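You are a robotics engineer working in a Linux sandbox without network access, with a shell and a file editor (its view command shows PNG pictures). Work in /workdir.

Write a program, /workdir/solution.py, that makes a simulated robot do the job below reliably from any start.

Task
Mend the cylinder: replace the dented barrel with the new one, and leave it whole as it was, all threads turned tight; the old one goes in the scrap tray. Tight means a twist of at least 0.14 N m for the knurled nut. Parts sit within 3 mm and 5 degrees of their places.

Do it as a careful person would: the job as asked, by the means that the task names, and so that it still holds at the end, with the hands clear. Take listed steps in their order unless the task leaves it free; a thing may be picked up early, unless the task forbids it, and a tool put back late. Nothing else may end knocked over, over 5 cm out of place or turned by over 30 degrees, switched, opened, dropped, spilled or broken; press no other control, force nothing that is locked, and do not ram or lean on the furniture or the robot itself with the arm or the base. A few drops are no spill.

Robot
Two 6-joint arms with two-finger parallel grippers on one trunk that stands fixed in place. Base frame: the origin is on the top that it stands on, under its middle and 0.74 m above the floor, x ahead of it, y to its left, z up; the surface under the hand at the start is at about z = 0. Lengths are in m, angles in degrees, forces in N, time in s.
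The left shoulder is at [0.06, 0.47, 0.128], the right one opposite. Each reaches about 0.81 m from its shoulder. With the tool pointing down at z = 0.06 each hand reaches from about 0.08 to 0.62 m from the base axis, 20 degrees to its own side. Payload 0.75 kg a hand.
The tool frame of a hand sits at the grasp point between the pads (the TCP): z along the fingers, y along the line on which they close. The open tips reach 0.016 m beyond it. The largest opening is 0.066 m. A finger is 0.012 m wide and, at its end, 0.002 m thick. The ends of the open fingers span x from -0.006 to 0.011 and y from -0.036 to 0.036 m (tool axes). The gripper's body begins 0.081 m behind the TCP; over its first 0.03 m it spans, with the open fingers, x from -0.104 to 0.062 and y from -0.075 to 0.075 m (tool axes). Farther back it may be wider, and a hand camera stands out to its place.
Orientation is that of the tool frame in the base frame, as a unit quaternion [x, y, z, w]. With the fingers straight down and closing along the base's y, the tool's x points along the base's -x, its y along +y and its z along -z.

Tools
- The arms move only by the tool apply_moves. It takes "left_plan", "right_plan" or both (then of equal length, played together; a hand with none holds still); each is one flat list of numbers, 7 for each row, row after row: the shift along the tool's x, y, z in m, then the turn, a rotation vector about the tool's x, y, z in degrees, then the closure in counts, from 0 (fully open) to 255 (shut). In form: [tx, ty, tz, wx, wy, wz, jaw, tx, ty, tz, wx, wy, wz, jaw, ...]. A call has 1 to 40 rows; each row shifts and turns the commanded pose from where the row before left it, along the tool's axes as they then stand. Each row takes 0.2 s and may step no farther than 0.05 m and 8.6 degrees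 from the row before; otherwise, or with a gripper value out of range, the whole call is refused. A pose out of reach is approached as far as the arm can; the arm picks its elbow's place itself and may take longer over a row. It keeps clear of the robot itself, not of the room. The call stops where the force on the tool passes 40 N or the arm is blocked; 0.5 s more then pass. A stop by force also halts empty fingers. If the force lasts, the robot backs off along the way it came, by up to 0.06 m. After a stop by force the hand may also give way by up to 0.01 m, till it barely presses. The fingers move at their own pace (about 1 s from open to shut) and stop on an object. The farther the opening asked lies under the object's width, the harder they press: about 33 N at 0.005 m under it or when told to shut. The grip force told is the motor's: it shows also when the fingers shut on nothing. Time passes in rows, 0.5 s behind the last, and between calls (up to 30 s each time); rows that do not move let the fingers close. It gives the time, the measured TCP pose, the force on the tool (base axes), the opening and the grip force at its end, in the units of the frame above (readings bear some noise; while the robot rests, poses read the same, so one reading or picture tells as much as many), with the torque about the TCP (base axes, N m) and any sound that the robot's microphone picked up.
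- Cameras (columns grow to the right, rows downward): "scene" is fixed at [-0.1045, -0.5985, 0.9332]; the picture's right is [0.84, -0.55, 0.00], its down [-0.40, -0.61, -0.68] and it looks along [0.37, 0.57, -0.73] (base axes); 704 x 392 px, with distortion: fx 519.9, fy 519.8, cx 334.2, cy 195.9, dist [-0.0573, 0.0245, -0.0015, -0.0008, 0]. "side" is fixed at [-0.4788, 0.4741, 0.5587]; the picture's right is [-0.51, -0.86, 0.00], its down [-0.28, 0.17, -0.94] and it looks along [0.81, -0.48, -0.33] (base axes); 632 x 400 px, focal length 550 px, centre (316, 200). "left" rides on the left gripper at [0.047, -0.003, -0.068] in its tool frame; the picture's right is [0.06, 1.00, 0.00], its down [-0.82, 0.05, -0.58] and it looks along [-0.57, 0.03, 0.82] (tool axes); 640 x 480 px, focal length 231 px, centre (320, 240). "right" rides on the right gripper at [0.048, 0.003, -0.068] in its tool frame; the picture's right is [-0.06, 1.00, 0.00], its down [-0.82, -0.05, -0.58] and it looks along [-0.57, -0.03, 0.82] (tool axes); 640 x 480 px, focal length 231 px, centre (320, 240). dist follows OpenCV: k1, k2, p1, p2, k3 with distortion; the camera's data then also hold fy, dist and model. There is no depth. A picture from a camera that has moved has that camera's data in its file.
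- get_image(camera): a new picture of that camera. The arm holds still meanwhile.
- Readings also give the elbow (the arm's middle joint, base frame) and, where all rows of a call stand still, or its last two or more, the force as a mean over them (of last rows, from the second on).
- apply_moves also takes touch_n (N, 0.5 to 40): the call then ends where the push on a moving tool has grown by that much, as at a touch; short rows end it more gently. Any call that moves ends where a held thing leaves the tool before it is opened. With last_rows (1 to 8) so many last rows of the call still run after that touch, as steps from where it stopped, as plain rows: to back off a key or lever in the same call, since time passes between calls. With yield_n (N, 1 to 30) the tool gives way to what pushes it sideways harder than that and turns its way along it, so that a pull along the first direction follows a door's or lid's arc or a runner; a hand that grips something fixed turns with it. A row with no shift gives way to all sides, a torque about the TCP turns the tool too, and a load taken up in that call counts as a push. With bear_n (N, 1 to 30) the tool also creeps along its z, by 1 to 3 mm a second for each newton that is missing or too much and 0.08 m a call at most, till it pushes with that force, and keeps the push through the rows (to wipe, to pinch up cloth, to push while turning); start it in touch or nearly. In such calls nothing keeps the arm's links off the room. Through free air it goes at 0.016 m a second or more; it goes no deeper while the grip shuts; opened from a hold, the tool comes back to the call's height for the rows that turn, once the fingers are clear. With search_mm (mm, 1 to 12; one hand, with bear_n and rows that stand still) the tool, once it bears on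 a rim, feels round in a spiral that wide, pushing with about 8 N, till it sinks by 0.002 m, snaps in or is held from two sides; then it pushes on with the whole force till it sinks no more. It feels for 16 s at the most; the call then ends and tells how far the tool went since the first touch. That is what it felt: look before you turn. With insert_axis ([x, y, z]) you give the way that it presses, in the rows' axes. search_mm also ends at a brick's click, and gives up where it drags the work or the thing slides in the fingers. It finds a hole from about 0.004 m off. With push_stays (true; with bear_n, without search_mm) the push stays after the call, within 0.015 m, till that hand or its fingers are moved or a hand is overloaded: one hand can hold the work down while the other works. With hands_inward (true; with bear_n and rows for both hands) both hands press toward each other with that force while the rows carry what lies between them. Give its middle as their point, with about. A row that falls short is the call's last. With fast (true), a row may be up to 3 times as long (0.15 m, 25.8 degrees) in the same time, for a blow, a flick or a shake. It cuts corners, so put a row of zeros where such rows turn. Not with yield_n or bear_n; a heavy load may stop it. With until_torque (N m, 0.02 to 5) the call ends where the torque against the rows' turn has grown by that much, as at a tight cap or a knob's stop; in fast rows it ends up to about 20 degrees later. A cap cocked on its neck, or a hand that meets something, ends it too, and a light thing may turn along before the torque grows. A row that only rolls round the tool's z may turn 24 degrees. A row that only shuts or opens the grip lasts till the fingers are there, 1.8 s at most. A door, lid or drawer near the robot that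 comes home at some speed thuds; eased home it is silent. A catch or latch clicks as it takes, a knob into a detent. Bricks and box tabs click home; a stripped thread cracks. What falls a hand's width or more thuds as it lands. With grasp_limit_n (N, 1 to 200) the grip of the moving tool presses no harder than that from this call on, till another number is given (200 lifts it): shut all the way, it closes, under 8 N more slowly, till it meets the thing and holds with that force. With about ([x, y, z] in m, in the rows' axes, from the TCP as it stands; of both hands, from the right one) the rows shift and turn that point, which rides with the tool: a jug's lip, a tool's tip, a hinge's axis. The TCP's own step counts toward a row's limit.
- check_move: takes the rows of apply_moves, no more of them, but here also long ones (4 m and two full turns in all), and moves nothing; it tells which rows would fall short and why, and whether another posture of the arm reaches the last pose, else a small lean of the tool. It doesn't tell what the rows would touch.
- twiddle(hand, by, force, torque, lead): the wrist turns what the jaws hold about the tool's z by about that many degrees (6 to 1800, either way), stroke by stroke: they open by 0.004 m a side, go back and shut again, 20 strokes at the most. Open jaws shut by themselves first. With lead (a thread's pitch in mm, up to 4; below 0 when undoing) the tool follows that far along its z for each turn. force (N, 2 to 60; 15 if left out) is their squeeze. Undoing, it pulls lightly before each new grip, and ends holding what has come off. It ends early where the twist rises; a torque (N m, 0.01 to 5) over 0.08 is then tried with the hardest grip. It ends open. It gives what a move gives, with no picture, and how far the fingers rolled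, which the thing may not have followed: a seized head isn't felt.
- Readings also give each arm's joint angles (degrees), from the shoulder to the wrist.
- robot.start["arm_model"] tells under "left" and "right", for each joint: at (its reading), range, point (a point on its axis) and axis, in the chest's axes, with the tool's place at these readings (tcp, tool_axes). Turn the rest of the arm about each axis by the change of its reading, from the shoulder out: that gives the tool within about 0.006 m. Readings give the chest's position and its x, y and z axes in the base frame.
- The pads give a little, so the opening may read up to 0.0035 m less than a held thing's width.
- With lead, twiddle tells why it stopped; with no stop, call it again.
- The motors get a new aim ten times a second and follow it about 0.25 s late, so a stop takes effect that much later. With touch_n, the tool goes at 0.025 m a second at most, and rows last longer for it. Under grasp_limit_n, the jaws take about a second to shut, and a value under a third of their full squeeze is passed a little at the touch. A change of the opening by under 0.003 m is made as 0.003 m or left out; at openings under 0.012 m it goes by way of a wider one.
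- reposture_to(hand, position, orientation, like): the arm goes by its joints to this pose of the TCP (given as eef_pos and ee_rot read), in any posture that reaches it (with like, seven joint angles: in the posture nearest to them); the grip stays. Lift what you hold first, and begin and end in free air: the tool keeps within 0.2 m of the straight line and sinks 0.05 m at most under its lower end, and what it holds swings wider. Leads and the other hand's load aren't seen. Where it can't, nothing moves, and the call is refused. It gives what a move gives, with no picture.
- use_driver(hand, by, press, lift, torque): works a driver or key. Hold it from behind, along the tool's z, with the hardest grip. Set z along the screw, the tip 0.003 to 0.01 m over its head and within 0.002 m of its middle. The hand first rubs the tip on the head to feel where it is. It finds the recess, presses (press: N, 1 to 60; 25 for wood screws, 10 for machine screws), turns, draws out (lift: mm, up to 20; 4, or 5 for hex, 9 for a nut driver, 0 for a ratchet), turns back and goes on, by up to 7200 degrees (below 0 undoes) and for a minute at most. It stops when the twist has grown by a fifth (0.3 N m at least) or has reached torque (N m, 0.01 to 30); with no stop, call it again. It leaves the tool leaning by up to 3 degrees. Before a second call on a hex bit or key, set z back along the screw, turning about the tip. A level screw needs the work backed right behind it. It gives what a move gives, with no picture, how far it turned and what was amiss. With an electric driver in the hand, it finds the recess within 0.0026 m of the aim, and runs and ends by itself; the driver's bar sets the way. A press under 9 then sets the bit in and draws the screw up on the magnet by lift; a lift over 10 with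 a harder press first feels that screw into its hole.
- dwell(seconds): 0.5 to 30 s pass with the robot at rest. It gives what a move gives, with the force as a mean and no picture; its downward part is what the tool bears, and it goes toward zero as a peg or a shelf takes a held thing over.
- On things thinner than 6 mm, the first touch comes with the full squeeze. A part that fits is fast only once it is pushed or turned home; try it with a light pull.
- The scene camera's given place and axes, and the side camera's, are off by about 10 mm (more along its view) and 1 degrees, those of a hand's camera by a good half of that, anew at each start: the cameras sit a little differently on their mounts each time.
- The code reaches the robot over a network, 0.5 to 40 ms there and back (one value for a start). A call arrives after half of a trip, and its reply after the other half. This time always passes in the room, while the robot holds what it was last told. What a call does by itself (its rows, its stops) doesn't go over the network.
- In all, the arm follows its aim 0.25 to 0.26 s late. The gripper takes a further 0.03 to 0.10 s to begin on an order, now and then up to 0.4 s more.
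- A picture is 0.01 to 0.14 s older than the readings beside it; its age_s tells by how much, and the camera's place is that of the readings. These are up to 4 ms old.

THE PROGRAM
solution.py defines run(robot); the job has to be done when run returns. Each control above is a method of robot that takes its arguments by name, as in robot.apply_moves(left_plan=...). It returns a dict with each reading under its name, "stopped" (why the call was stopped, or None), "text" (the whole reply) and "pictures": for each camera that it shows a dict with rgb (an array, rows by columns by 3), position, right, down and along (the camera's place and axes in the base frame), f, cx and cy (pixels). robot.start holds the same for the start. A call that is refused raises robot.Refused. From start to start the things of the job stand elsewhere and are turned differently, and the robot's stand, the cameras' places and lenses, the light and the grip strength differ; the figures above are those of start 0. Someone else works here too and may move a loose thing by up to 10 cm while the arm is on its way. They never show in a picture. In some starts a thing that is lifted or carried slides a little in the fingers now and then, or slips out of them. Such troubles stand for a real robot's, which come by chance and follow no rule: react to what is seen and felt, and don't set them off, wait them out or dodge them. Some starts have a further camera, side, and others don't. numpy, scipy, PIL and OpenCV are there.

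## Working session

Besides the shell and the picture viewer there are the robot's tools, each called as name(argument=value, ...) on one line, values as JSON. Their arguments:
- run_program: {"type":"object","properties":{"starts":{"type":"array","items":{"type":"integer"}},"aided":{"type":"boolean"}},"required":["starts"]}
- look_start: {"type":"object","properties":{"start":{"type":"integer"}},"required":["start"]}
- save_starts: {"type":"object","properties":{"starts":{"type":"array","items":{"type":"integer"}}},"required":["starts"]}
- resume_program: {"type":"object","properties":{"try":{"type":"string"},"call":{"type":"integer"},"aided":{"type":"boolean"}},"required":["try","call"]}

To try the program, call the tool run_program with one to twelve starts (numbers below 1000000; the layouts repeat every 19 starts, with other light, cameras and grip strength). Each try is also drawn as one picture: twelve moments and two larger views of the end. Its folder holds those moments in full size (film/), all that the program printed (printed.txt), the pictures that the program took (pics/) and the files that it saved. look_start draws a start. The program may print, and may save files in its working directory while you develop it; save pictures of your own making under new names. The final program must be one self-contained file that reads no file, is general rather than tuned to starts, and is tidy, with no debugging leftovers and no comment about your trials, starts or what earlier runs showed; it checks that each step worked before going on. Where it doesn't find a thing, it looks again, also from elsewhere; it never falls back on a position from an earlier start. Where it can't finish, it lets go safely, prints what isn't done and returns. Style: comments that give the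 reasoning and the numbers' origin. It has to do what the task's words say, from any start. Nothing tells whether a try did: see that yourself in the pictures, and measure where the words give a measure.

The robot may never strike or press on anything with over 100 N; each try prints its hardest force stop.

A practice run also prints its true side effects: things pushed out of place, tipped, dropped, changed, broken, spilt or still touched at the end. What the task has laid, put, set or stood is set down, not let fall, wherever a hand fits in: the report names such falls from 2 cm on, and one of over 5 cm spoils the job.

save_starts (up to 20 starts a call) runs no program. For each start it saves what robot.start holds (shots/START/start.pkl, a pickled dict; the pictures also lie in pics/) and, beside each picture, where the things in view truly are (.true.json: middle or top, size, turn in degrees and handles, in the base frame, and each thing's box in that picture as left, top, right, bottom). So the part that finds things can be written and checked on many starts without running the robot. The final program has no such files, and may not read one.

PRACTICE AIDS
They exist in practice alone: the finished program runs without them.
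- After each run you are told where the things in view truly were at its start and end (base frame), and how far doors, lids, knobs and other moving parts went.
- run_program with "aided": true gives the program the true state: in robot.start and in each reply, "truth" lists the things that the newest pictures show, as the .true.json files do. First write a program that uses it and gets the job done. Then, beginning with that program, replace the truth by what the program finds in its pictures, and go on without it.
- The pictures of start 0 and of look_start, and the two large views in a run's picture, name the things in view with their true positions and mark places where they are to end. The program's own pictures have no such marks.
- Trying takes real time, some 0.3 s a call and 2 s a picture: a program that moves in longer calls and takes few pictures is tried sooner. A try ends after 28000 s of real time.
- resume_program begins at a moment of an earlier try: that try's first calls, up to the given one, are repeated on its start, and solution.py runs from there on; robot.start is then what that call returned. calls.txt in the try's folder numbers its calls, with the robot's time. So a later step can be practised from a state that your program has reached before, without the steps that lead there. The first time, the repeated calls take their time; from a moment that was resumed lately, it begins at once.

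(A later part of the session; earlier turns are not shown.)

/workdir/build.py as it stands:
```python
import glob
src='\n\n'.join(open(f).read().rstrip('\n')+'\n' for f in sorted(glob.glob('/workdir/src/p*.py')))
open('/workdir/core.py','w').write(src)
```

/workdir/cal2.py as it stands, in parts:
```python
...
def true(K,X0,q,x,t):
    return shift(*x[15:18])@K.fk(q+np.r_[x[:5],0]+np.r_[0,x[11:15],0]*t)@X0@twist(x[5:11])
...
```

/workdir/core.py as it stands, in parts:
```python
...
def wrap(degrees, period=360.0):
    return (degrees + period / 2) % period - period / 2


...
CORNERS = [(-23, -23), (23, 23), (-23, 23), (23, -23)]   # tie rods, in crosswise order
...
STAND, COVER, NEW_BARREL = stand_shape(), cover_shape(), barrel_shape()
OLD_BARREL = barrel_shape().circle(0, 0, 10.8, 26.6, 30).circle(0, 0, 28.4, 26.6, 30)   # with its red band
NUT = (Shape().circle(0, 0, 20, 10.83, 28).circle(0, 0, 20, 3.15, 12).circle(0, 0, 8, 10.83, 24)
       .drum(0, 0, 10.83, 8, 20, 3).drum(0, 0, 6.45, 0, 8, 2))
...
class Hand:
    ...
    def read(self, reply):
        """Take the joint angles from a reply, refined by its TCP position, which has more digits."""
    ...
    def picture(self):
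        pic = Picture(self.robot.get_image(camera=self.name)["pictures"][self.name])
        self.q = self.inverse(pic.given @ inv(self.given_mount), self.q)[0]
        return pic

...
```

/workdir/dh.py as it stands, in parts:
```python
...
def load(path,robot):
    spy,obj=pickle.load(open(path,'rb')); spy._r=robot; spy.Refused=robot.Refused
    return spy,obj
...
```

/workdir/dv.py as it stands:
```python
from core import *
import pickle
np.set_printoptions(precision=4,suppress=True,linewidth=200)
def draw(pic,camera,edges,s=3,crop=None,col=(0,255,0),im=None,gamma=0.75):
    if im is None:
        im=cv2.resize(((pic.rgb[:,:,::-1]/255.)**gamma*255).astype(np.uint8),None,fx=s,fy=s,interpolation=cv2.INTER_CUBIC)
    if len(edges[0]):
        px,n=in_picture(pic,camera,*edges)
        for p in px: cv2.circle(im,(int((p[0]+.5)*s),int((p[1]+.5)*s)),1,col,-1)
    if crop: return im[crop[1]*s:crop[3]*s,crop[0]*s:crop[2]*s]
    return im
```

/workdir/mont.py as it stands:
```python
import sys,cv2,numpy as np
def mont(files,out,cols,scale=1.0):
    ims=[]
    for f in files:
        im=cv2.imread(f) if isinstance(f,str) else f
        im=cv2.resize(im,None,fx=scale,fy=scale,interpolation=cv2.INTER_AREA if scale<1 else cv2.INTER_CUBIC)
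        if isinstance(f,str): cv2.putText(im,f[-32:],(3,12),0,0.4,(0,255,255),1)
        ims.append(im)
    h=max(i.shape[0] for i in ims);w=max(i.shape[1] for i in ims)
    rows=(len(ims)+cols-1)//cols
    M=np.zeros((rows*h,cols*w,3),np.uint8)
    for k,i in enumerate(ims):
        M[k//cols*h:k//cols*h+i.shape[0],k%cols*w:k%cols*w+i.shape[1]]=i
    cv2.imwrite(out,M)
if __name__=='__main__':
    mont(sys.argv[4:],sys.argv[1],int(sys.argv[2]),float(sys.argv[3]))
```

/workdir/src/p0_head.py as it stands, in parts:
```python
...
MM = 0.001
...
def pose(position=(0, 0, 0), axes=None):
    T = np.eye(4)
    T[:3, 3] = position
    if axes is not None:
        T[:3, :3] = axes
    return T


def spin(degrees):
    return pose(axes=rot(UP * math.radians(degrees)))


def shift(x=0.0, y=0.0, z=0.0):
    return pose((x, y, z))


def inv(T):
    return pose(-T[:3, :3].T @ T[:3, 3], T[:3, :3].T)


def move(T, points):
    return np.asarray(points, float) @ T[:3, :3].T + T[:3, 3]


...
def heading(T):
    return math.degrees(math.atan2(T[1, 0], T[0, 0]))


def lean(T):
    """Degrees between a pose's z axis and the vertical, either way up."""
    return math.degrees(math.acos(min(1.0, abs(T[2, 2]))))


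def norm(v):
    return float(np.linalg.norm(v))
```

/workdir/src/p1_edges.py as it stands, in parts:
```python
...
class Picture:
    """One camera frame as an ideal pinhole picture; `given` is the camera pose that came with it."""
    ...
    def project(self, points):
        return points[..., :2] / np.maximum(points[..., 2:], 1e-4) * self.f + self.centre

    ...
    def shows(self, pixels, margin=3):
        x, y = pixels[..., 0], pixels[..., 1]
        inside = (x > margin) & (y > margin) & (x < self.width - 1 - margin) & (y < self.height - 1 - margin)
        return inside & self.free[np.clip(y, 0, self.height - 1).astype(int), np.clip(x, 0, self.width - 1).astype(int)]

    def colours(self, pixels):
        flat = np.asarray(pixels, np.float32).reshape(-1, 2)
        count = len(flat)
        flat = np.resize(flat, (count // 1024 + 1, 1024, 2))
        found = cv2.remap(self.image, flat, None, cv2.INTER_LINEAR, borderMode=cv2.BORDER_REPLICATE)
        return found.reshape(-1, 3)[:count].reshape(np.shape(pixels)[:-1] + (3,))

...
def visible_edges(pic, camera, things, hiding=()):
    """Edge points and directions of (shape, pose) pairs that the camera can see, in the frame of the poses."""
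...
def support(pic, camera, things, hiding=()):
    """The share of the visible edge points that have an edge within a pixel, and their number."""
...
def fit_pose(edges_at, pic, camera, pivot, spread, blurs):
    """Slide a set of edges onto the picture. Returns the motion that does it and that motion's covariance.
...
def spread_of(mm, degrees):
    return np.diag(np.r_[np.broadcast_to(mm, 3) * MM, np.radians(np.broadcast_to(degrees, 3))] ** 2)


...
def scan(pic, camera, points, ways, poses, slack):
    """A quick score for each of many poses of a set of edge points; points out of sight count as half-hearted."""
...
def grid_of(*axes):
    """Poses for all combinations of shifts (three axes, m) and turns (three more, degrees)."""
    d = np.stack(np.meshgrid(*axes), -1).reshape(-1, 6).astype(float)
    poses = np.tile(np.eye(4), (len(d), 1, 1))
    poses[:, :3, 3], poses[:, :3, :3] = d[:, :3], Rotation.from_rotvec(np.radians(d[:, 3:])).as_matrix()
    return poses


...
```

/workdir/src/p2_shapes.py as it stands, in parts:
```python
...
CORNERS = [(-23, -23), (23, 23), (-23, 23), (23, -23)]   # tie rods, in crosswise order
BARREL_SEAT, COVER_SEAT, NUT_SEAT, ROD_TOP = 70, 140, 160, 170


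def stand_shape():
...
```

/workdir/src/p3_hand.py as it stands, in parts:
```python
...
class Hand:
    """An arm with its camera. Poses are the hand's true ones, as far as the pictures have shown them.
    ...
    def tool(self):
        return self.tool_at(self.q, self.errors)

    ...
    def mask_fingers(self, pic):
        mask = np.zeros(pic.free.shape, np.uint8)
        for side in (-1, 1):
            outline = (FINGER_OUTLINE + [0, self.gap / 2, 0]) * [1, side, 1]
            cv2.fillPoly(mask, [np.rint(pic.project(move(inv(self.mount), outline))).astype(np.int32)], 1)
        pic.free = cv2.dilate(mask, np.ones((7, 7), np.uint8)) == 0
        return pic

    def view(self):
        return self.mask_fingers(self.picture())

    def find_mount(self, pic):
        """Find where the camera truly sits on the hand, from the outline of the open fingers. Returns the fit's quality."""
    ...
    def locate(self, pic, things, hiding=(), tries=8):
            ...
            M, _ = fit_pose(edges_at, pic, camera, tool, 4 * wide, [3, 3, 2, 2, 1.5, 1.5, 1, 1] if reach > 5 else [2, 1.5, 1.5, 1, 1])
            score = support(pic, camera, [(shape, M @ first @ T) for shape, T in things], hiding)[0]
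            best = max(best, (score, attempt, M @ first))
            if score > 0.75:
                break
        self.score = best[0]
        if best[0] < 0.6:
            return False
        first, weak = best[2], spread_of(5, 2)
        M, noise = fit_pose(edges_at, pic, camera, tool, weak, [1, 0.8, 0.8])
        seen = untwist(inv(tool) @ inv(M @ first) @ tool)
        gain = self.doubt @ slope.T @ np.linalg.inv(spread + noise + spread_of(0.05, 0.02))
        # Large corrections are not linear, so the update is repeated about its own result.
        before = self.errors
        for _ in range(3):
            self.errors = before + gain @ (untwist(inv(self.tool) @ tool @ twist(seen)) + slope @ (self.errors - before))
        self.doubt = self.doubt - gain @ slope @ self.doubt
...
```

resume_program(try="013_start0", call=470, aided=true)

```text
start 0: the program ran to its end; ended at 690 s after 70 calls; force stops 0; side effects: cyl nut1 is still touched; picture: runs/014_start0/film.png
truly, at the start (base frame, m): new barrel middle [0.325, 0.144, 0.035], turned -49.0 degrees; end cover middle [0.235, 0.075, 0.149], turned -90.0 degrees; knurled nut middle [0.212, 0.098, 0.17], turned -90.0 degrees; knurled nut middle [0.258, 0.098, 0.17], turned -90.0 degrees; knurled nut middle [0.212, 0.052, 0.17], turned -90.0 degrees; knurled nut middle [0.258, 0.052, 0.17], turned -90.0 degrees; dented barrel middle [0.235, 0.075, 0.105], turned -90.0 degrees; scrap tray top [0.319, -0.163, 0.004], turned -79.0 degrees; leaflet middle [0.512, 0.198, 0.133], turned -83.0 degrees; blue parts tray middle [0.255, 0.395, 0.008], turned -90.0 degrees; scrap tray middle [0.319, -0.163, 0.018], turned -79.0 degrees
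truly, at the end (base frame, m): new barrel middle [0.235, 0.075, 0.105], turned -86.0 degrees; end cover middle [0.235, 0.076, 0.149], turned -90.0 degrees; knurled nut middle [0.212, 0.098, 0.17], turned -74.0 degrees; knurled nut middle [0.287, 0.432, 0.014], turned -108.0 degrees; knurled nut middle [0.211, 0.43, 0.014], turned -107.0 degrees; knurled nut middle [0.29, 0.363, 0.014], turned -113.0 degrees; dented barrel middle [0.327, 0.272, 0.035], turned -90.0 degrees; scrap tray top [0.319, -0.163, 0.004], turned -79.0 degrees; leaflet middle [0.512, 0.198, 0.133], turned -83.0 degrees; blue parts tray middle [0.25, 0.392, 0.008], turned -90.0 degrees; scrap tray middle [0.319, -0.163, 0.018], turned -79.0 degrees
roll -35.0 aim -34.7 0.03 33.3 0.0205 [(0.17, 2.0)] 
roll -23.1 aim -22.7 0.04 32.4 0.0205 [(0.17, -10.0)] 
roll -11.0 aim -10.7 0.01 33.2 0.0205 [(0.17, -22.0)] 
roll 0.9 aim 1.3 0.02 33.7 0.0205 [(0.17, -34.0)] 
roll 12.7 aim 13.3 0.05 32.5 0.0205 [(0.17, -45.0)] 
roll 24.8 aim 25.3 0.11 33.2 0.0205 [(0.17, -57.0)] 
roll 30.1 aim 30.3 0.02 33.1 0.0203 [(0.17, -58.0)] 
roll 34.4 aim 35.3 0.14 33.1 0.0203 [(0.17, -62.0)] 
roll 39.4 aim 40.3 0.21 32.5 0.0203 [(0.17, -66.0)] 
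roll 44.2 aim 45.3 0.27 32.5 0.0203 [(0.17, -69.0)] 
roll 49.0 aim 50.3 0.31 32.8 0.0203 [(0.17, -72.0)] 
roll 53.8 aim 55.3 0.33 32.9 0.0203 [(0.17, -75.0)] 
roll 58.6 aim 60.3 0.33 33.2 0.0205 [(0.17, -75.0)] 
roll 64.3 aim 65.3 0.2 33.1 0.0205 [(0.17, -75.0)] 
roll 69.4 aim 70.3 0.1 32.8 0.0201 [(0.17, -75.0)] 
roll 74.2 aim 75.3 0.21 32.7 0.0199 [(0.17, -76.0)] 
roll 79.2 aim 80.3 0.24 33.6 0.0199 [(0.17, -76.0)] 
roll 84.2 aim 85.3 0.14 33.0 0.0194 [(0.17, -76.0)] 
roll 89.7 aim 90.3 0.07 32.6 0.0186 [(0.17, -77.0)] 
roll 94.3 aim 95.3 0.22 33.1 0.0179 [(0.17, -77.0)] 
roll 99.0 aim 100.3 0.29 32.7 0.0175 [(0.17, -77.0)] 
roll 103.8 aim 105.3 0.29 33.1 0.0171 [(0.17, -77.0)] 
back
roll 99.6 aim 99.3 -0.07 33.2 0.0167 [(0.17, -76.0)] 
roll 94.0 aim 93.3 -0.18 33.1 0.0165 [(0.17, -74.0)] 
roll 87.3 aim 87.3 0.06 33.3 0.0152 [(0.17, -75.0)] 
roll 81.2 aim 81.3 0.01 33.1 0.0129 [(0.17, -76.0)] 
roll 76.2 aim 75.3 -0.21 32.8 0.0112 [(0.17, -74.0)] 
roll 69.7 aim 69.3 -0.05 32.9 0.0087 [(0.17, -74.0)] 
roll 64.1 aim 63.3 -0.19 33.6 0.0072 [(0.17, -75.0)] 
roll 57.4 aim 57.3 -0.07 32.7 0.0042 [(0.17, -75.0)] 
again
roll 80.0 aim 81.3 -0.04 23.6 0.0 [(0.17, -74.0)]  stopped in row 3 (left hand): the held thing left the tool; the commanded pose is now the measured one
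roll 103.6 aim 105.3 0.03 23.9 0.0 [(0.17, -74.0)] 
roll 127.6 aim 129.3 0.04 23.9 0.0 [(0.17, -74.0)]
```

```bash
cd /workdir
cat > src/p4_bench.py <<'E'
# ---------------------------------------------------------------- the bench as a map

CELL = 0.005
CELLS = np.stack(np.meshgrid(np.arange(-0.25, 0.75, CELL), np.arange(-0.75, 0.75, CELL), indexing="ij"), -1)


def cell_of(points):
    index = np.rint((np.asarray(points)[..., :2] - CELLS[0, 0]) / CELL).astype(int)
    return tuple(np.moveaxis(np.clip(index, 0, np.array(CELLS.shape[:2]) - 1), -1, 0))


def footprint(T, half_x, half_y):
    """Each cell's distance from a rectangle; negative inside it."""
    beyond = abs((CELLS - T[:2, 3]) @ spin(heading(T))[:2, :2]) - (half_x, half_y)
    return np.linalg.norm(np.maximum(beyond, 0), axis=2) + np.minimum(beyond.max(2), 0)


def grow(grid, radius):
    size = 2 * round(radius / CELL) + 1
    return cv2.dilate(grid.astype(np.float32), cv2.getStructuringElement(cv2.MORPH_ELLIPSE, (size, size)))


def wood_colour(pic):
    """Most of what lies above the fingers in a hand's picture is bench."""
    upper = pic.image[:pic.height * 2 // 5:2, ::2].reshape(-1, 3) + 4
    warm = upper[upper[:, 0] > 1.25 * upper[:, 2]]
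    return np.median((warm if len(warm) > 500 else upper) / (warm if len(warm) > 500 else upper)[:, 1:2], axis=0)


def hues(colours, wood):
    """Which colours are wood, paint or metal. Judged against the wood, so that the camera's colour cast drops out."""
    level = np.log((colours + 4) / wood)
    red, blue = level[..., 0] - level[..., 1], level[..., 2] - level[..., 1]
    lit = colours.max(-1) > 40
    return {"wood": (abs(red) < 0.15) & (abs(blue) < 0.22) & (colours[..., 1] > 55), "red": lit & (red > 0.55),
            "green": lit & (red < -0.45) & (blue < 0.45), "blue": lit & (red < -0.4) & (blue > 0.75),
            "grey": lit & (abs(red + 0.25) < 0.25) & (blue > 0.2) & (blue < 0.8), "brass": lit & (abs(red) < 0.3) & (blue < -0.22)}


class View:
    """A hand's picture with the camera's pose."""

    def __init__(self, pic, camera, wood):
        self.pic, self.camera, self.wood = pic, camera, wood

    def hues_at(self, points):
        local = move(inv(self.camera), points)
        pixels = self.pic.project(local)
        seen = self.pic.shows(pixels) & (local[..., 2] > 0.01)
        return {name: found & seen for name, found in hues(self.pic.colours(pixels), self.wood).items()}, seen

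    def level(self, z):
        """The colours of the map's cells at this height. Slanting views are left out, as they err too much."""
        near = np.linalg.norm(CELLS - self.camera[:2, 3], axis=2) < 1.5 * self.camera[2, 3]
        found = self.hues_at(np.dstack([CELLS, np.full(CELLS.shape[:2], z)]))[0]
        return {name: cells & near for name, cells in found.items()}


def find_slab(views, colour, half_x, half_y, z, within):
    """The rectangle that covers most of this colour and least wood, and the share of it that shows the colour."""
    levels = [view.level(z) for view in views]
    wood, paint = (sum(level[name].astype(np.float32) for level in levels) for name in ("wood", colour))
    evidence = ((paint - 2 * wood) / np.maximum(paint + 2 * wood, 1)).astype(np.float32)
    span = np.arange(-24, 25) * CELL
    around, best = np.stack(np.meshgrid(span, span, indexing="ij"), -1), (0.0, None)
    for yaw in range(-90, 90, 3):
        inside = np.clip(0.5 - (abs(around @ spin(yaw)[:2, :2]) - (half_x, half_y)).max(2) / CELL, 0, 1).astype(np.float32)
        score = cv2.GaussianBlur(cv2.filter2D(evidence, -1, inside / inside.sum(), borderType=cv2.BORDER_CONSTANT), (0, 0), 0.7) * within
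        if score.max() > best[0]:
            best = (float(score.max()), shift(*CELLS.reshape(-1, 2)[score.argmax()]) @ spin(yaw))
    return best


def recognise(view, things, rough):
    """Fit the whole cylinder to a picture from a hand whose tilt is not yet known, given roughly where its plate shows.

    `things` are in the cylinder's frame. Returns the fit's quality and the cylinder's pose as this hand sees it.
    """
    pic, camera = view.pic, view.camera
    points, ways = visible_edges(pic, inv(rough) @ camera, things)
    if len(points) < 60:
        return 0.0, rough
    some = np.random.default_rng(0).permutation(len(points))[:110]
    sight = rough[:3, 3] - camera[:3, 3]
    tilts, steps = np.arange(-9, 9.1, 1.5), np.array([-6, 0, 6]) * MM
    poses = np.concatenate([pose(share * sight) @ rough @ grid_of(steps, steps, [0], tilts, tilts, [-4, 0, 4])
                            for share in np.arange(-0.12, 0.121, 0.04)])
    scores, best = scan(pic, camera, points[some], ways[some], poses, 2), (0.0, rough)
    for T in poses[np.argsort(-scores)[:25]]:
        M, _ = fit_pose(lambda M: visible_edges(pic, camera, [(shape, M @ T @ at) for shape, at in things]), pic, camera, T,
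                        spread_of(15, 4), [3, 3, 2, 2, 1.5, 1.5, 1, 1, 0.8])
        best = max(best, (support(pic, camera, [(shape, M @ T @ at) for shape, at in things])[0], M @ T), key=first)
        if best[0] > 0.82:
            break
    return best
E
cat >> src/p0_head.py <<'E'


def first(pair):
    return pair[0]
E
sed -i 's/\bfirst = /guess = /; s/@ first\b/@ guess/g; s/first, weak = /guess, weak = /' src/p3_hand.py; grep -n "first" src/p3_hand.py; python3 build.py; cat > t3.py <<'E'
from dv import *
from mont import mont
import time,json,glob
ALL=[(STAND,np.eye(4)),(OLD_BARREL,shift(z=.07)),(COVER,shift(z=.14))]+[(NUT,shift(x*MM,y*MM,.16)) for x,y in CORNERS]
class R:pass
ims=[]
for k in range(19):
    r=R();r.start=pickle.load(open(f'shots/{k}/start.pkl','rb'))
    tr=json.load(open(f'shots/{k}/pics/000_scene.true.json'))['things']
    c=[t for t in tr if t['name']=='end cover'];c=c[0]['centre'] if c else None
    for n in ('left','right'):
        h=Hand(r,n);pic=Picture(r.start['pictures'][n]);h.mount=h.find_mount(pic)[0];h.mask_fingers(pic)
        v=View(pic,h.camera,wood_colour(pic));t0=time.time()
        within=np.linalg.norm(CELLS-(.2,0),axis=2)<.4
        sc,T=find_slab([v],'green',.05,.075,.01,within)
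        s2,T2=recognise(v,ALL,T) if sc>.2 else (0,T)
        print(k,n,h.tool[:2,3].round(2),v.wood.round(2),c,round(sc,2),None if T is None else (T[:2,3].round(3),round(heading(T))),round(s2,2),None if T2 is None else round(lean(T2),1),round(time.time()-t0,1))
        if n=='left':
            H=hues(pic.image,v.wood);im=np.zeros(pic.rgb.shape,np.uint8)
            for name,col in dict(wood=(80,120,160),red=(0,0,255),green=(0,200,0),blue=(255,0,0),grey=(200,200,200),brass=(0,255,255)).items():im[H[name]&pic.free]=col
            ims.append(im[:330])
mont(ims[:12]+ims[15:],'v/a.png',4,.5)
E
python3 t3.py
```

```text
241:        """A first guess for the inverse kinematics: elbow up, waist towards T, wrist roll within its range."""
0 left [0.28 0.22] [1.2  1.   0.77] [0.235, 0.075, 0.149] 0.04 (array([0.505, 0.07 ]), -9) 0 0.0 0.2
0 right [ 0.3  -0.47] [1.2  1.   0.78] [0.235, 0.075, 0.149] 0.01 (array([ 0.5 , -0.02]), 33) 0 0.0 0.2
1 left [0.28 0.21] [1.19 1.   0.72] [0.235, 0.125, 0.149] 0.13 (array([0.19, 0.12]), -87) 0 0.0 0.2
1 right [ 0.3  -0.47] [1.17 1.   0.76] [0.235, 0.125, 0.149] 0.0 (array([ 0.58, -0.12]), -12) 0 0.0 0.2
2 left [0.27 0.1 ] [1.25 1.   0.72] [0.235, 0.025, 0.149] 0.11 (array([0.595, 0.005]), 87) 0 0.0 0.2
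2 right [ 0.27 -0.1 ] [1.23 1.   0.74] [0.235, 0.025, 0.149] 0.12 (array([0.595, 0.055]), -72) 0 0.0 0.2
3 left [0.28 0.22] [1.12 1.   0.83] [0.235, 0.125, 0.149] 0.0 (array([ 0.57, -0.15]), -60) 0 0.0 0.2
3 right [ 0.3  -0.47] [1.14 1.   0.84] [0.235, 0.125, 0.149] 0.01 (array([ 0.575, -0.085]), 42) 0 0.0 0.2
4 left [0.28 0.08] [1.16 1.   0.77] [0.185, -0.025, 0.149] 0.15 (array([ 0.57 , -0.035]), 27) 0 0.0 0.2
4 right [ 0.26 -0.14] [1.16 1.   0.74] [0.185, -0.025, 0.149] 0.12 (array([ 0.445, -0.175]), 3) 0 0.0 0.2
5 left [0.27 0.23] [1.24 1.   0.71] [0.235, 0.125, 0.149] 0.01 (array([0.25, 0.13]), 6) 0 0.0 0.2
5 right [ 0.3  -0.47] [1.22 1.   0.74] [0.235, 0.125, 0.149] 0.0 (array([ 0.58, -0.06]), -36) 0 0.0 0.2
6 left [0.3  0.29] [1.19 1.   0.73] [0.235, 0.125, 0.149] 0.18 (array([0.21 , 0.155]), 87) 0 0.0 0.2
6 right [ 0.3  -0.47] [1.21 1.   0.72] [0.235, 0.125, 0.149] 0.0 (array([ 0.585, -0.06 ]), -36) 0 0.0 0.2
7 left [0.27 0.12] [1.16 1.   0.75] [0.235, 0.025, 0.149] 0.1 (array([0.575, 0.09 ]), -6) 0 0.0 0.2
7 right [ 0.31 -0.17] [1.18 1.   0.78] [0.235, 0.025, 0.149] 0.26 (array([ 0.215, -0.02 ]), -87) 0.48 9.1 1.2
8 left [0.3  0.47] [1.21 1.   0.73] [0.185, -0.025, 0.149] 0.0 (array([ 0.26, -0.39]), 57) 0 0.0 0.2
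8 right [ 0.26 -0.13] [1.27 1.   0.7 ] [0.185, -0.025, 0.149] 0.15 (array([0.585, 0.025]), 45) 0 0.0 0.2
9 left [0.28 0.22] [1.2  1.   0.77] [0.235, 0.125, 0.149] 0.09 (array([0.5 , 0.15]), 75) 0 0.0 0.2
9 right [ 0.3  -0.47] [1.25 1.   0.78] [0.235, 0.125, 0.149] 0.0 (array([ 0.575, -0.12 ]), -3) 0 0.0 0.2
10 left [0.27 0.11] [1.14 1.   0.8 ] [0.235, 0.025, 0.149] 0.0 (array([ 0.535, -0.185]), -27) 0 0.0 0.2
10 right [ 0.27 -0.12] [1.14 1.   0.79] [0.235, 0.025, 0.149] 0.08 (array([0.565, 0.06 ]), -87) 0 0.0 0.2
11 left [0.26 0.13] [1.2  1.   0.75] [0.235, 0.025, 0.149] 0.05 (array([ 0.515, -0.01 ]), -9) 0 0.0 0.2
11 right [ 0.27 -0.1 ] [1.19 1.   0.74] [0.235, 0.025, 0.149] 0.09 (array([0.525, 0.06 ]), 6) 0 0.0 0.2
12 left [0.29 0.3 ] [1.2  1.   0.76] [0.235, 0.125, 0.149] 0.22 (array([0.205, 0.155]), 87) 0.43 7.4 1.4
12 right [ 0.3  -0.47] [1.16 1.   0.81] [0.235, 0.125, 0.149] 0.03 (array([0.53 , 0.045]), -6) 0 0.0 0.2
13 left [0.31 0.28] [1.25 1.   0.7 ] [0.235, 0.075, 0.149] 0.2 (array([0.19, 0.12]), 84) 0.0 0.0 0.2
13 right [ 0.3  -0.47] [1.16 1.   0.74] [0.235, 0.075, 0.149] 0.06 (array([0.25, 0.01]), 3) 0 0.0 0.2
14 left [0.26 0.33] [1.22 1.   0.74] [0.235, 0.125, 0.149] 0.01 (array([0.585, 0.105]), -60) 0 0.0 0.2
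14 right [ 0.3  -0.47] [1.2  1.   0.75] [0.235, 0.125, 0.149] 0.0 (array([ 0.12 , -0.165]), 12) 0 0.0 0.2
15 left [0.3 0.3] [1.18 1.   0.74] [0.165, 0.075, 0.149] 0.03 (array([0.125, 0.105]), -87) 0 0.0 0.2
15 right [ 0.3  -0.47] [1.19 1.   0.73] [0.165, 0.075, 0.149] 0.0 (array([0.315, 0.18 ]), 39) 0 0.0 0.2
16 left [0.27 0.32] [1.21 1.   0.76] [0.235, 0.125, 0.149] 0.04 (array([0.25, 0.14]), 3) 0 0.0 0.2
16 right [ 0.3  -0.47] [1.2  1.   0.75] [0.235, 0.125, 0.149] 0.0 (array([ 0.555, -0.16 ]), 27) 0 0.0 0.2
17 left [0.3  0.47] [1.16 1.   0.79] [0.185, -0.025, 0.149] 0.07 (array([0.435, 0.065]), -18) 0 0.0 0.2
17 right [ 0.3  -0.18] [1.17 1.   0.75] [0.185, -0.025, 0.149] 0.12 (array([ 0.4 , -0.05]), -18) 0 0.0 0.2
18 left [0.31 0.28] [1.22 1.   0.73] [0.235, 0.125, 0.149] 0.16 (array([0.205, 0.165]), 87) 0 0.0 0.2
18 right [ 0.3  -0.47] [1.18 1.   0.8 ] [0.235, 0.125, 0.149] 0.01 (array([0.54, 0.13]), -9) 0 0.0 0.2
```

View /workdir/v/a.png

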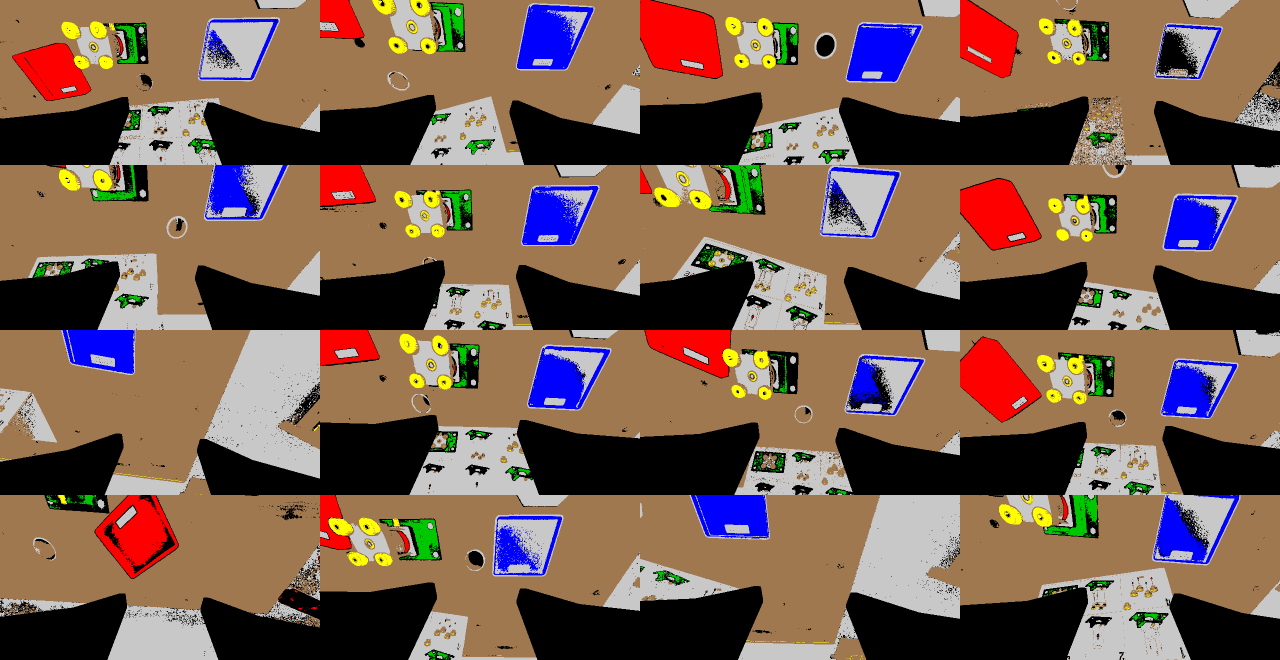

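```bash
cd /workdir; python3 - <<'E'
s=open('src/p4_bench.py').read()
a=s.index("def wood_colour");b=s.index("class View")
s=s[:a]+'''def tint(colours):
    """Colour without brightness, as a complex number: its angle is the hue and its size the saturation."""
    r, g, b = np.moveaxis(np.log(colours + 4), -1, 0)
    return r - (g + b) / 2 + 0.866j * (g - b)


def wood_tint(pic):
    """Most of what lies above the fingers in a hand's picture is bench."""
    tints = tint(pic.image[:pic.height * 2 // 5:2, ::2]).ravel()
    warm = tints[(abs(tints) > 0.15) & (abs(np.angle(tints) - 0.63) < 0.35)]
    return complex(np.median(warm.real), np.median(warm.imag))


def hues(colours, wood):
    """Which colours are wood, paint or metal. They are judged against the wood, as the cameras differ in saturation."""
    ratio = tint(colours) / wood
    strength, hue, lit = abs(ratio), np.degrees(np.angle(ratio)), colours.max(-1) > 40

    def near(angle, width):
        return lit & (abs(wrap(hue - angle)) < width)

    return {"wood": (abs(ratio - 1.1) < 0.48) & (colours[..., 1] > 55), "grey": lit & (strength < 0.6),
            "red": near(-36, 16) & (strength > 1.2), "blue": near(185, 35) & (strength > 0.5),
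            "brass": near(9, 14) & (strength > 1.55)}


'''+s[b:]
a=s.index("def find_slab");b=s.index("def recognise")
s=s[:a]+'''def find_patch(views, colour, z, outside, within):
    """Where a flat pattern covers most of this colour and least wood: the share of it in that colour, and its pose.

    `outside(xy)` is the distance from the pattern in its own axes.
    """
    levels = [view.level(z) for view in views]
    wood, paint = (sum(level[name].astype(np.float32) for level in levels) for name in ("wood", colour))
    evidence = ((paint - wood) / np.maximum(paint + wood, 1)).astype(np.float32)
    span = np.arange(-24, 25) * CELL
    around, best = np.stack(np.meshgrid(span, span, indexing="ij"), -1), (0.0, None)
    for yaw in range(-90, 90, 3):
        inside = np.clip(0.5 - outside(around @ spin(yaw)[:2, :2]) / CELL, 0, 1).astype(np.float32)
        score = cv2.filter2D(evidence, -1, inside / inside.sum(), borderType=cv2.BORDER_CONSTANT) * within
        if score.max() > best[0]:
            best = (float(score.max()), shift(*CELLS.reshape(-1, 2)[score.argmax()]) @ spin(yaw))
    return best


def outside_nuts(xy):
    return np.linalg.norm(abs(xy) - 23 * MM, axis=-1) - 10.8 * MM


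def outside_tray(xy):
    return (abs(xy) - TRAY_HALF).max(-1)


'''+'''def recognise(view, things):
    """Find the whole cylinder with a hand whose tilt is not yet known. `things` are its parts, in its own frame.

    The four brass heads give the top; a search through the tilts then lays the rest onto the picture.
    Returns the fit's quality and the cylinder's pose as this hand sees it.
    """
    pic, camera, top = view.pic, view.camera, shift(z=(NUT_SEAT + 20) * MM)
    share, heads = find_patch([view], "brass", top[2, 3], outside_nuts, True)
    best = (0.0, None)
    if share < 0.45:
        return best

    def placed(T):
        return [(shape, T @ at) for shape, at in things]

    def fitted(T, low, spread):
        def edges_at(M):
            points, ways = visible_edges(pic, camera, placed(M @ T))
            high = move(inv(M @ T), points)[:, 2] > low
            return points[high], ways[high]

        return fit_pose(edges_at, pic, camera, T @ top, spread, [4, 3, 3, 2, 2, 1.5, 1.5, 1, 1, 0.8])[0] @ T

    for quarter in (0, 90):
        rough = fitted(heads @ spin(quarter), (NUT_SEAT - 1) * MM, spread_of(15, 4))
        points, ways = visible_edges(pic, inv(rough) @ camera, things)
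        tilts = np.arange(-8, 8.1, 0.7)
        poses = rough @ top @ grid_of([0], [0], [-4 * MM, 0, 4 * MM], tilts, tilts, [-2, 0, 2]) @ inv(top)
        low = points[:, 2] < COVER_SEAT * MM
        if low.sum() > 30:
            for T in poses[np.argsort(-scan(pic, camera, points[low], ways[low], poses, 2))[:8]]:
                T = fitted(T, -1, spread_of(10, 3))
                best = max(best, (support(pic, camera, placed(T))[0], T), key=first)
    return best
'''
open('src/p4_bench.py','w').write(s)
s=open('src/p2_shapes.py').read()
s=s.replace("BARREL_SEAT, COVER_SEAT, NUT_SEAT, ROD_TOP = 70, 140, 160, 170\n","BARREL_SEAT, COVER_SEAT, NUT_SEAT, ROD_TOP = 70, 140, 160, 170\nTRAY_HALF = np.array([85, 75]) * MM\n")
open('src/p2_shapes.py','w').write(s)
s=open('t3.py').read()
s=s.replace("wood_colour","wood_tint").replace("green=(0,200,0),","")
a=s.index("        within=");b=s.index("        if n=='left'")
s=s[:a]+'''        s2,T2=recognise(v,ALL)
        print(k,n[0],h.tool[:2,3].round(2),'%.2f %.2f'%(abs(v.wood),np.angle(v.wood)),c and c[:2],round(s2,2),None if T2 is None else (T2[:3,3].round(3),round(heading(T2)),round(lean(T2),1)),round(time.time()-t0,1))
'''+s[b:]
open('t3.py','w').write(s)
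E
python3 build.py; python3 t3.py
```

```text
0 l [0.28 0.22] 0.38 0.64 [0.235, 0.075] 0.9 (array([ 0.252,  0.1  , -0.011]), 4, 3.9) 1.0
0 r [ 0.3  -0.47] 0.37 0.64 [0.235, 0.075] 0.0 None 0.2
1 l [0.28 0.21] 0.44 0.70 [0.235, 0.125] 0.0 None 0.2
1 r [ 0.3  -0.47] 0.38 0.70 [0.235, 0.125] 0.0 None 0.2
2 l [0.27 0.1 ] 0.47 0.65 [0.235, 0.025] 0.85 (array([0.243, 0.017, 0.   ]), 2, 1.1) 1.0
2 r [ 0.27 -0.1 ] 0.45 0.65 [0.235, 0.025] 0.73 (array([ 0.239,  0.027, -0.004]), 3, 2.1) 1.0
3 l [0.28 0.22] 0.26 0.67 [0.235, 0.125] 0.9 (array([0.237, 0.112, 0.004]), 1, 1.7) 1.0
3 r [ 0.3  -0.47] 0.25 0.65 [0.235, 0.125] 0.0 None 0.2
4 l [0.28 0.08] 0.36 0.69 [0.185, -0.025] 0.0 None 0.2
4 r [ 0.26 -0.14] 0.40 0.72 [0.185, -0.025] 0.0 None 0.2
5 l [0.27 0.23] 0.48 0.66 [0.235, 0.125] 0.86 (array([ 0.248,  0.13 , -0.003]), 4, 1.5) 1.0
5 r [ 0.3  -0.47] 0.44 0.65 [0.235, 0.125] 0.0 None 0.2
6 l [0.3  0.29] 0.43 0.70 [0.235, 0.125] 0.0 None 0.2
6 r [ 0.3  -0.47] 0.42 0.69 [0.235, 0.125] 0.0 None 0.2
7 l [0.27 0.12] 0.38 0.73 [0.235, 0.025] 0.67 (array([ 0.243,  0.036, -0.004]), 2, 1.8) 1.0
7 r [ 0.31 -0.17] 0.36 0.66 [0.235, 0.025] 0.0 None 0.2
8 l [0.3  0.47] 0.44 0.67 [0.185, -0.025] 0.0 None 0.2
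8 r [ 0.26 -0.13] 0.52 0.65 [0.185, -0.025] 0.0 None 0.2
9 l [0.28 0.22] 0.38 0.63 [0.235, 0.125] 0.88 (array([ 0.241,  0.142, -0.003]), 1, 2.2) 1.0
9 r [ 0.3  -0.47] 0.41 0.58 [0.235, 0.125] 0.0 None 0.2
10 l [0.27 0.11] 0.32 0.68 [0.235, 0.025] 0.83 (array([ 0.234,  0.038, -0.004]), 1, 1.9) 1.0
10 r [ 0.27 -0.12] 0.33 0.72 [0.235, 0.025] 0.0 None 0.2
11 l [0.26 0.13] 0.41 0.67 [0.235, 0.025] 0.89 (array([ 0.234,  0.036, -0.001]), -1, 1.2) 1.0
11 r [ 0.27 -0.1 ] 0.42 0.68 [0.235, 0.025] 0.86 (array([0.229, 0.037, 0.005]), 1, 1.7) 1.0
12 l [0.29 0.3 ] 0.40 0.64 [0.235, 0.125] 0.0 None 0.2
12 r [ 0.3  -0.47] 0.31 0.66 [0.235, 0.125] 0.0 None 0.2
13 l [0.31 0.28] 0.50 0.65 [0.235, 0.075] 0.0 None 0.2
13 r [ 0.3  -0.47] 0.39 0.72 [0.235, 0.075] 0.0 None 0.2
14 l [0.26 0.33] 0.44 0.65 [0.235, 0.125] 0.83 (array([ 0.248,  0.127, -0.003]), 1, 1.3) 1.0
14 r [ 0.3  -0.47] 0.40 0.65 [0.235, 0.125] 0.0 None 0.2
15 l [0.3 0.3] 0.41 0.71 [0.165, 0.075] 0.0 None 0.2
15 r [ 0.3  -0.47] 0.43 0.68 [0.165, 0.075] 0.0 None 0.2
16 l [0.27 0.32] 0.41 0.63 [0.235, 0.125] 0.89 (array([ 0.252,  0.134, -0.006]), 4, 1.5) 1.1
16 r [ 0.3  -0.47] 0.40 0.66 [0.235, 0.125] 0.0 None 0.2
17 l [0.3  0.47] 0.34 0.66 [0.185, -0.025] 0.0 None 0.2
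17 r [ 0.3  -0.18] 0.38 0.71 [0.185, -0.025] 0.0 None 0.2
18 l [0.31 0.28] 0.44 0.65 [0.235, 0.125] 0.0 None 0.2
18 r [ 0.3  -0.47] 0.34 0.62 [0.235, 0.125] 0.0 None 0.2
```

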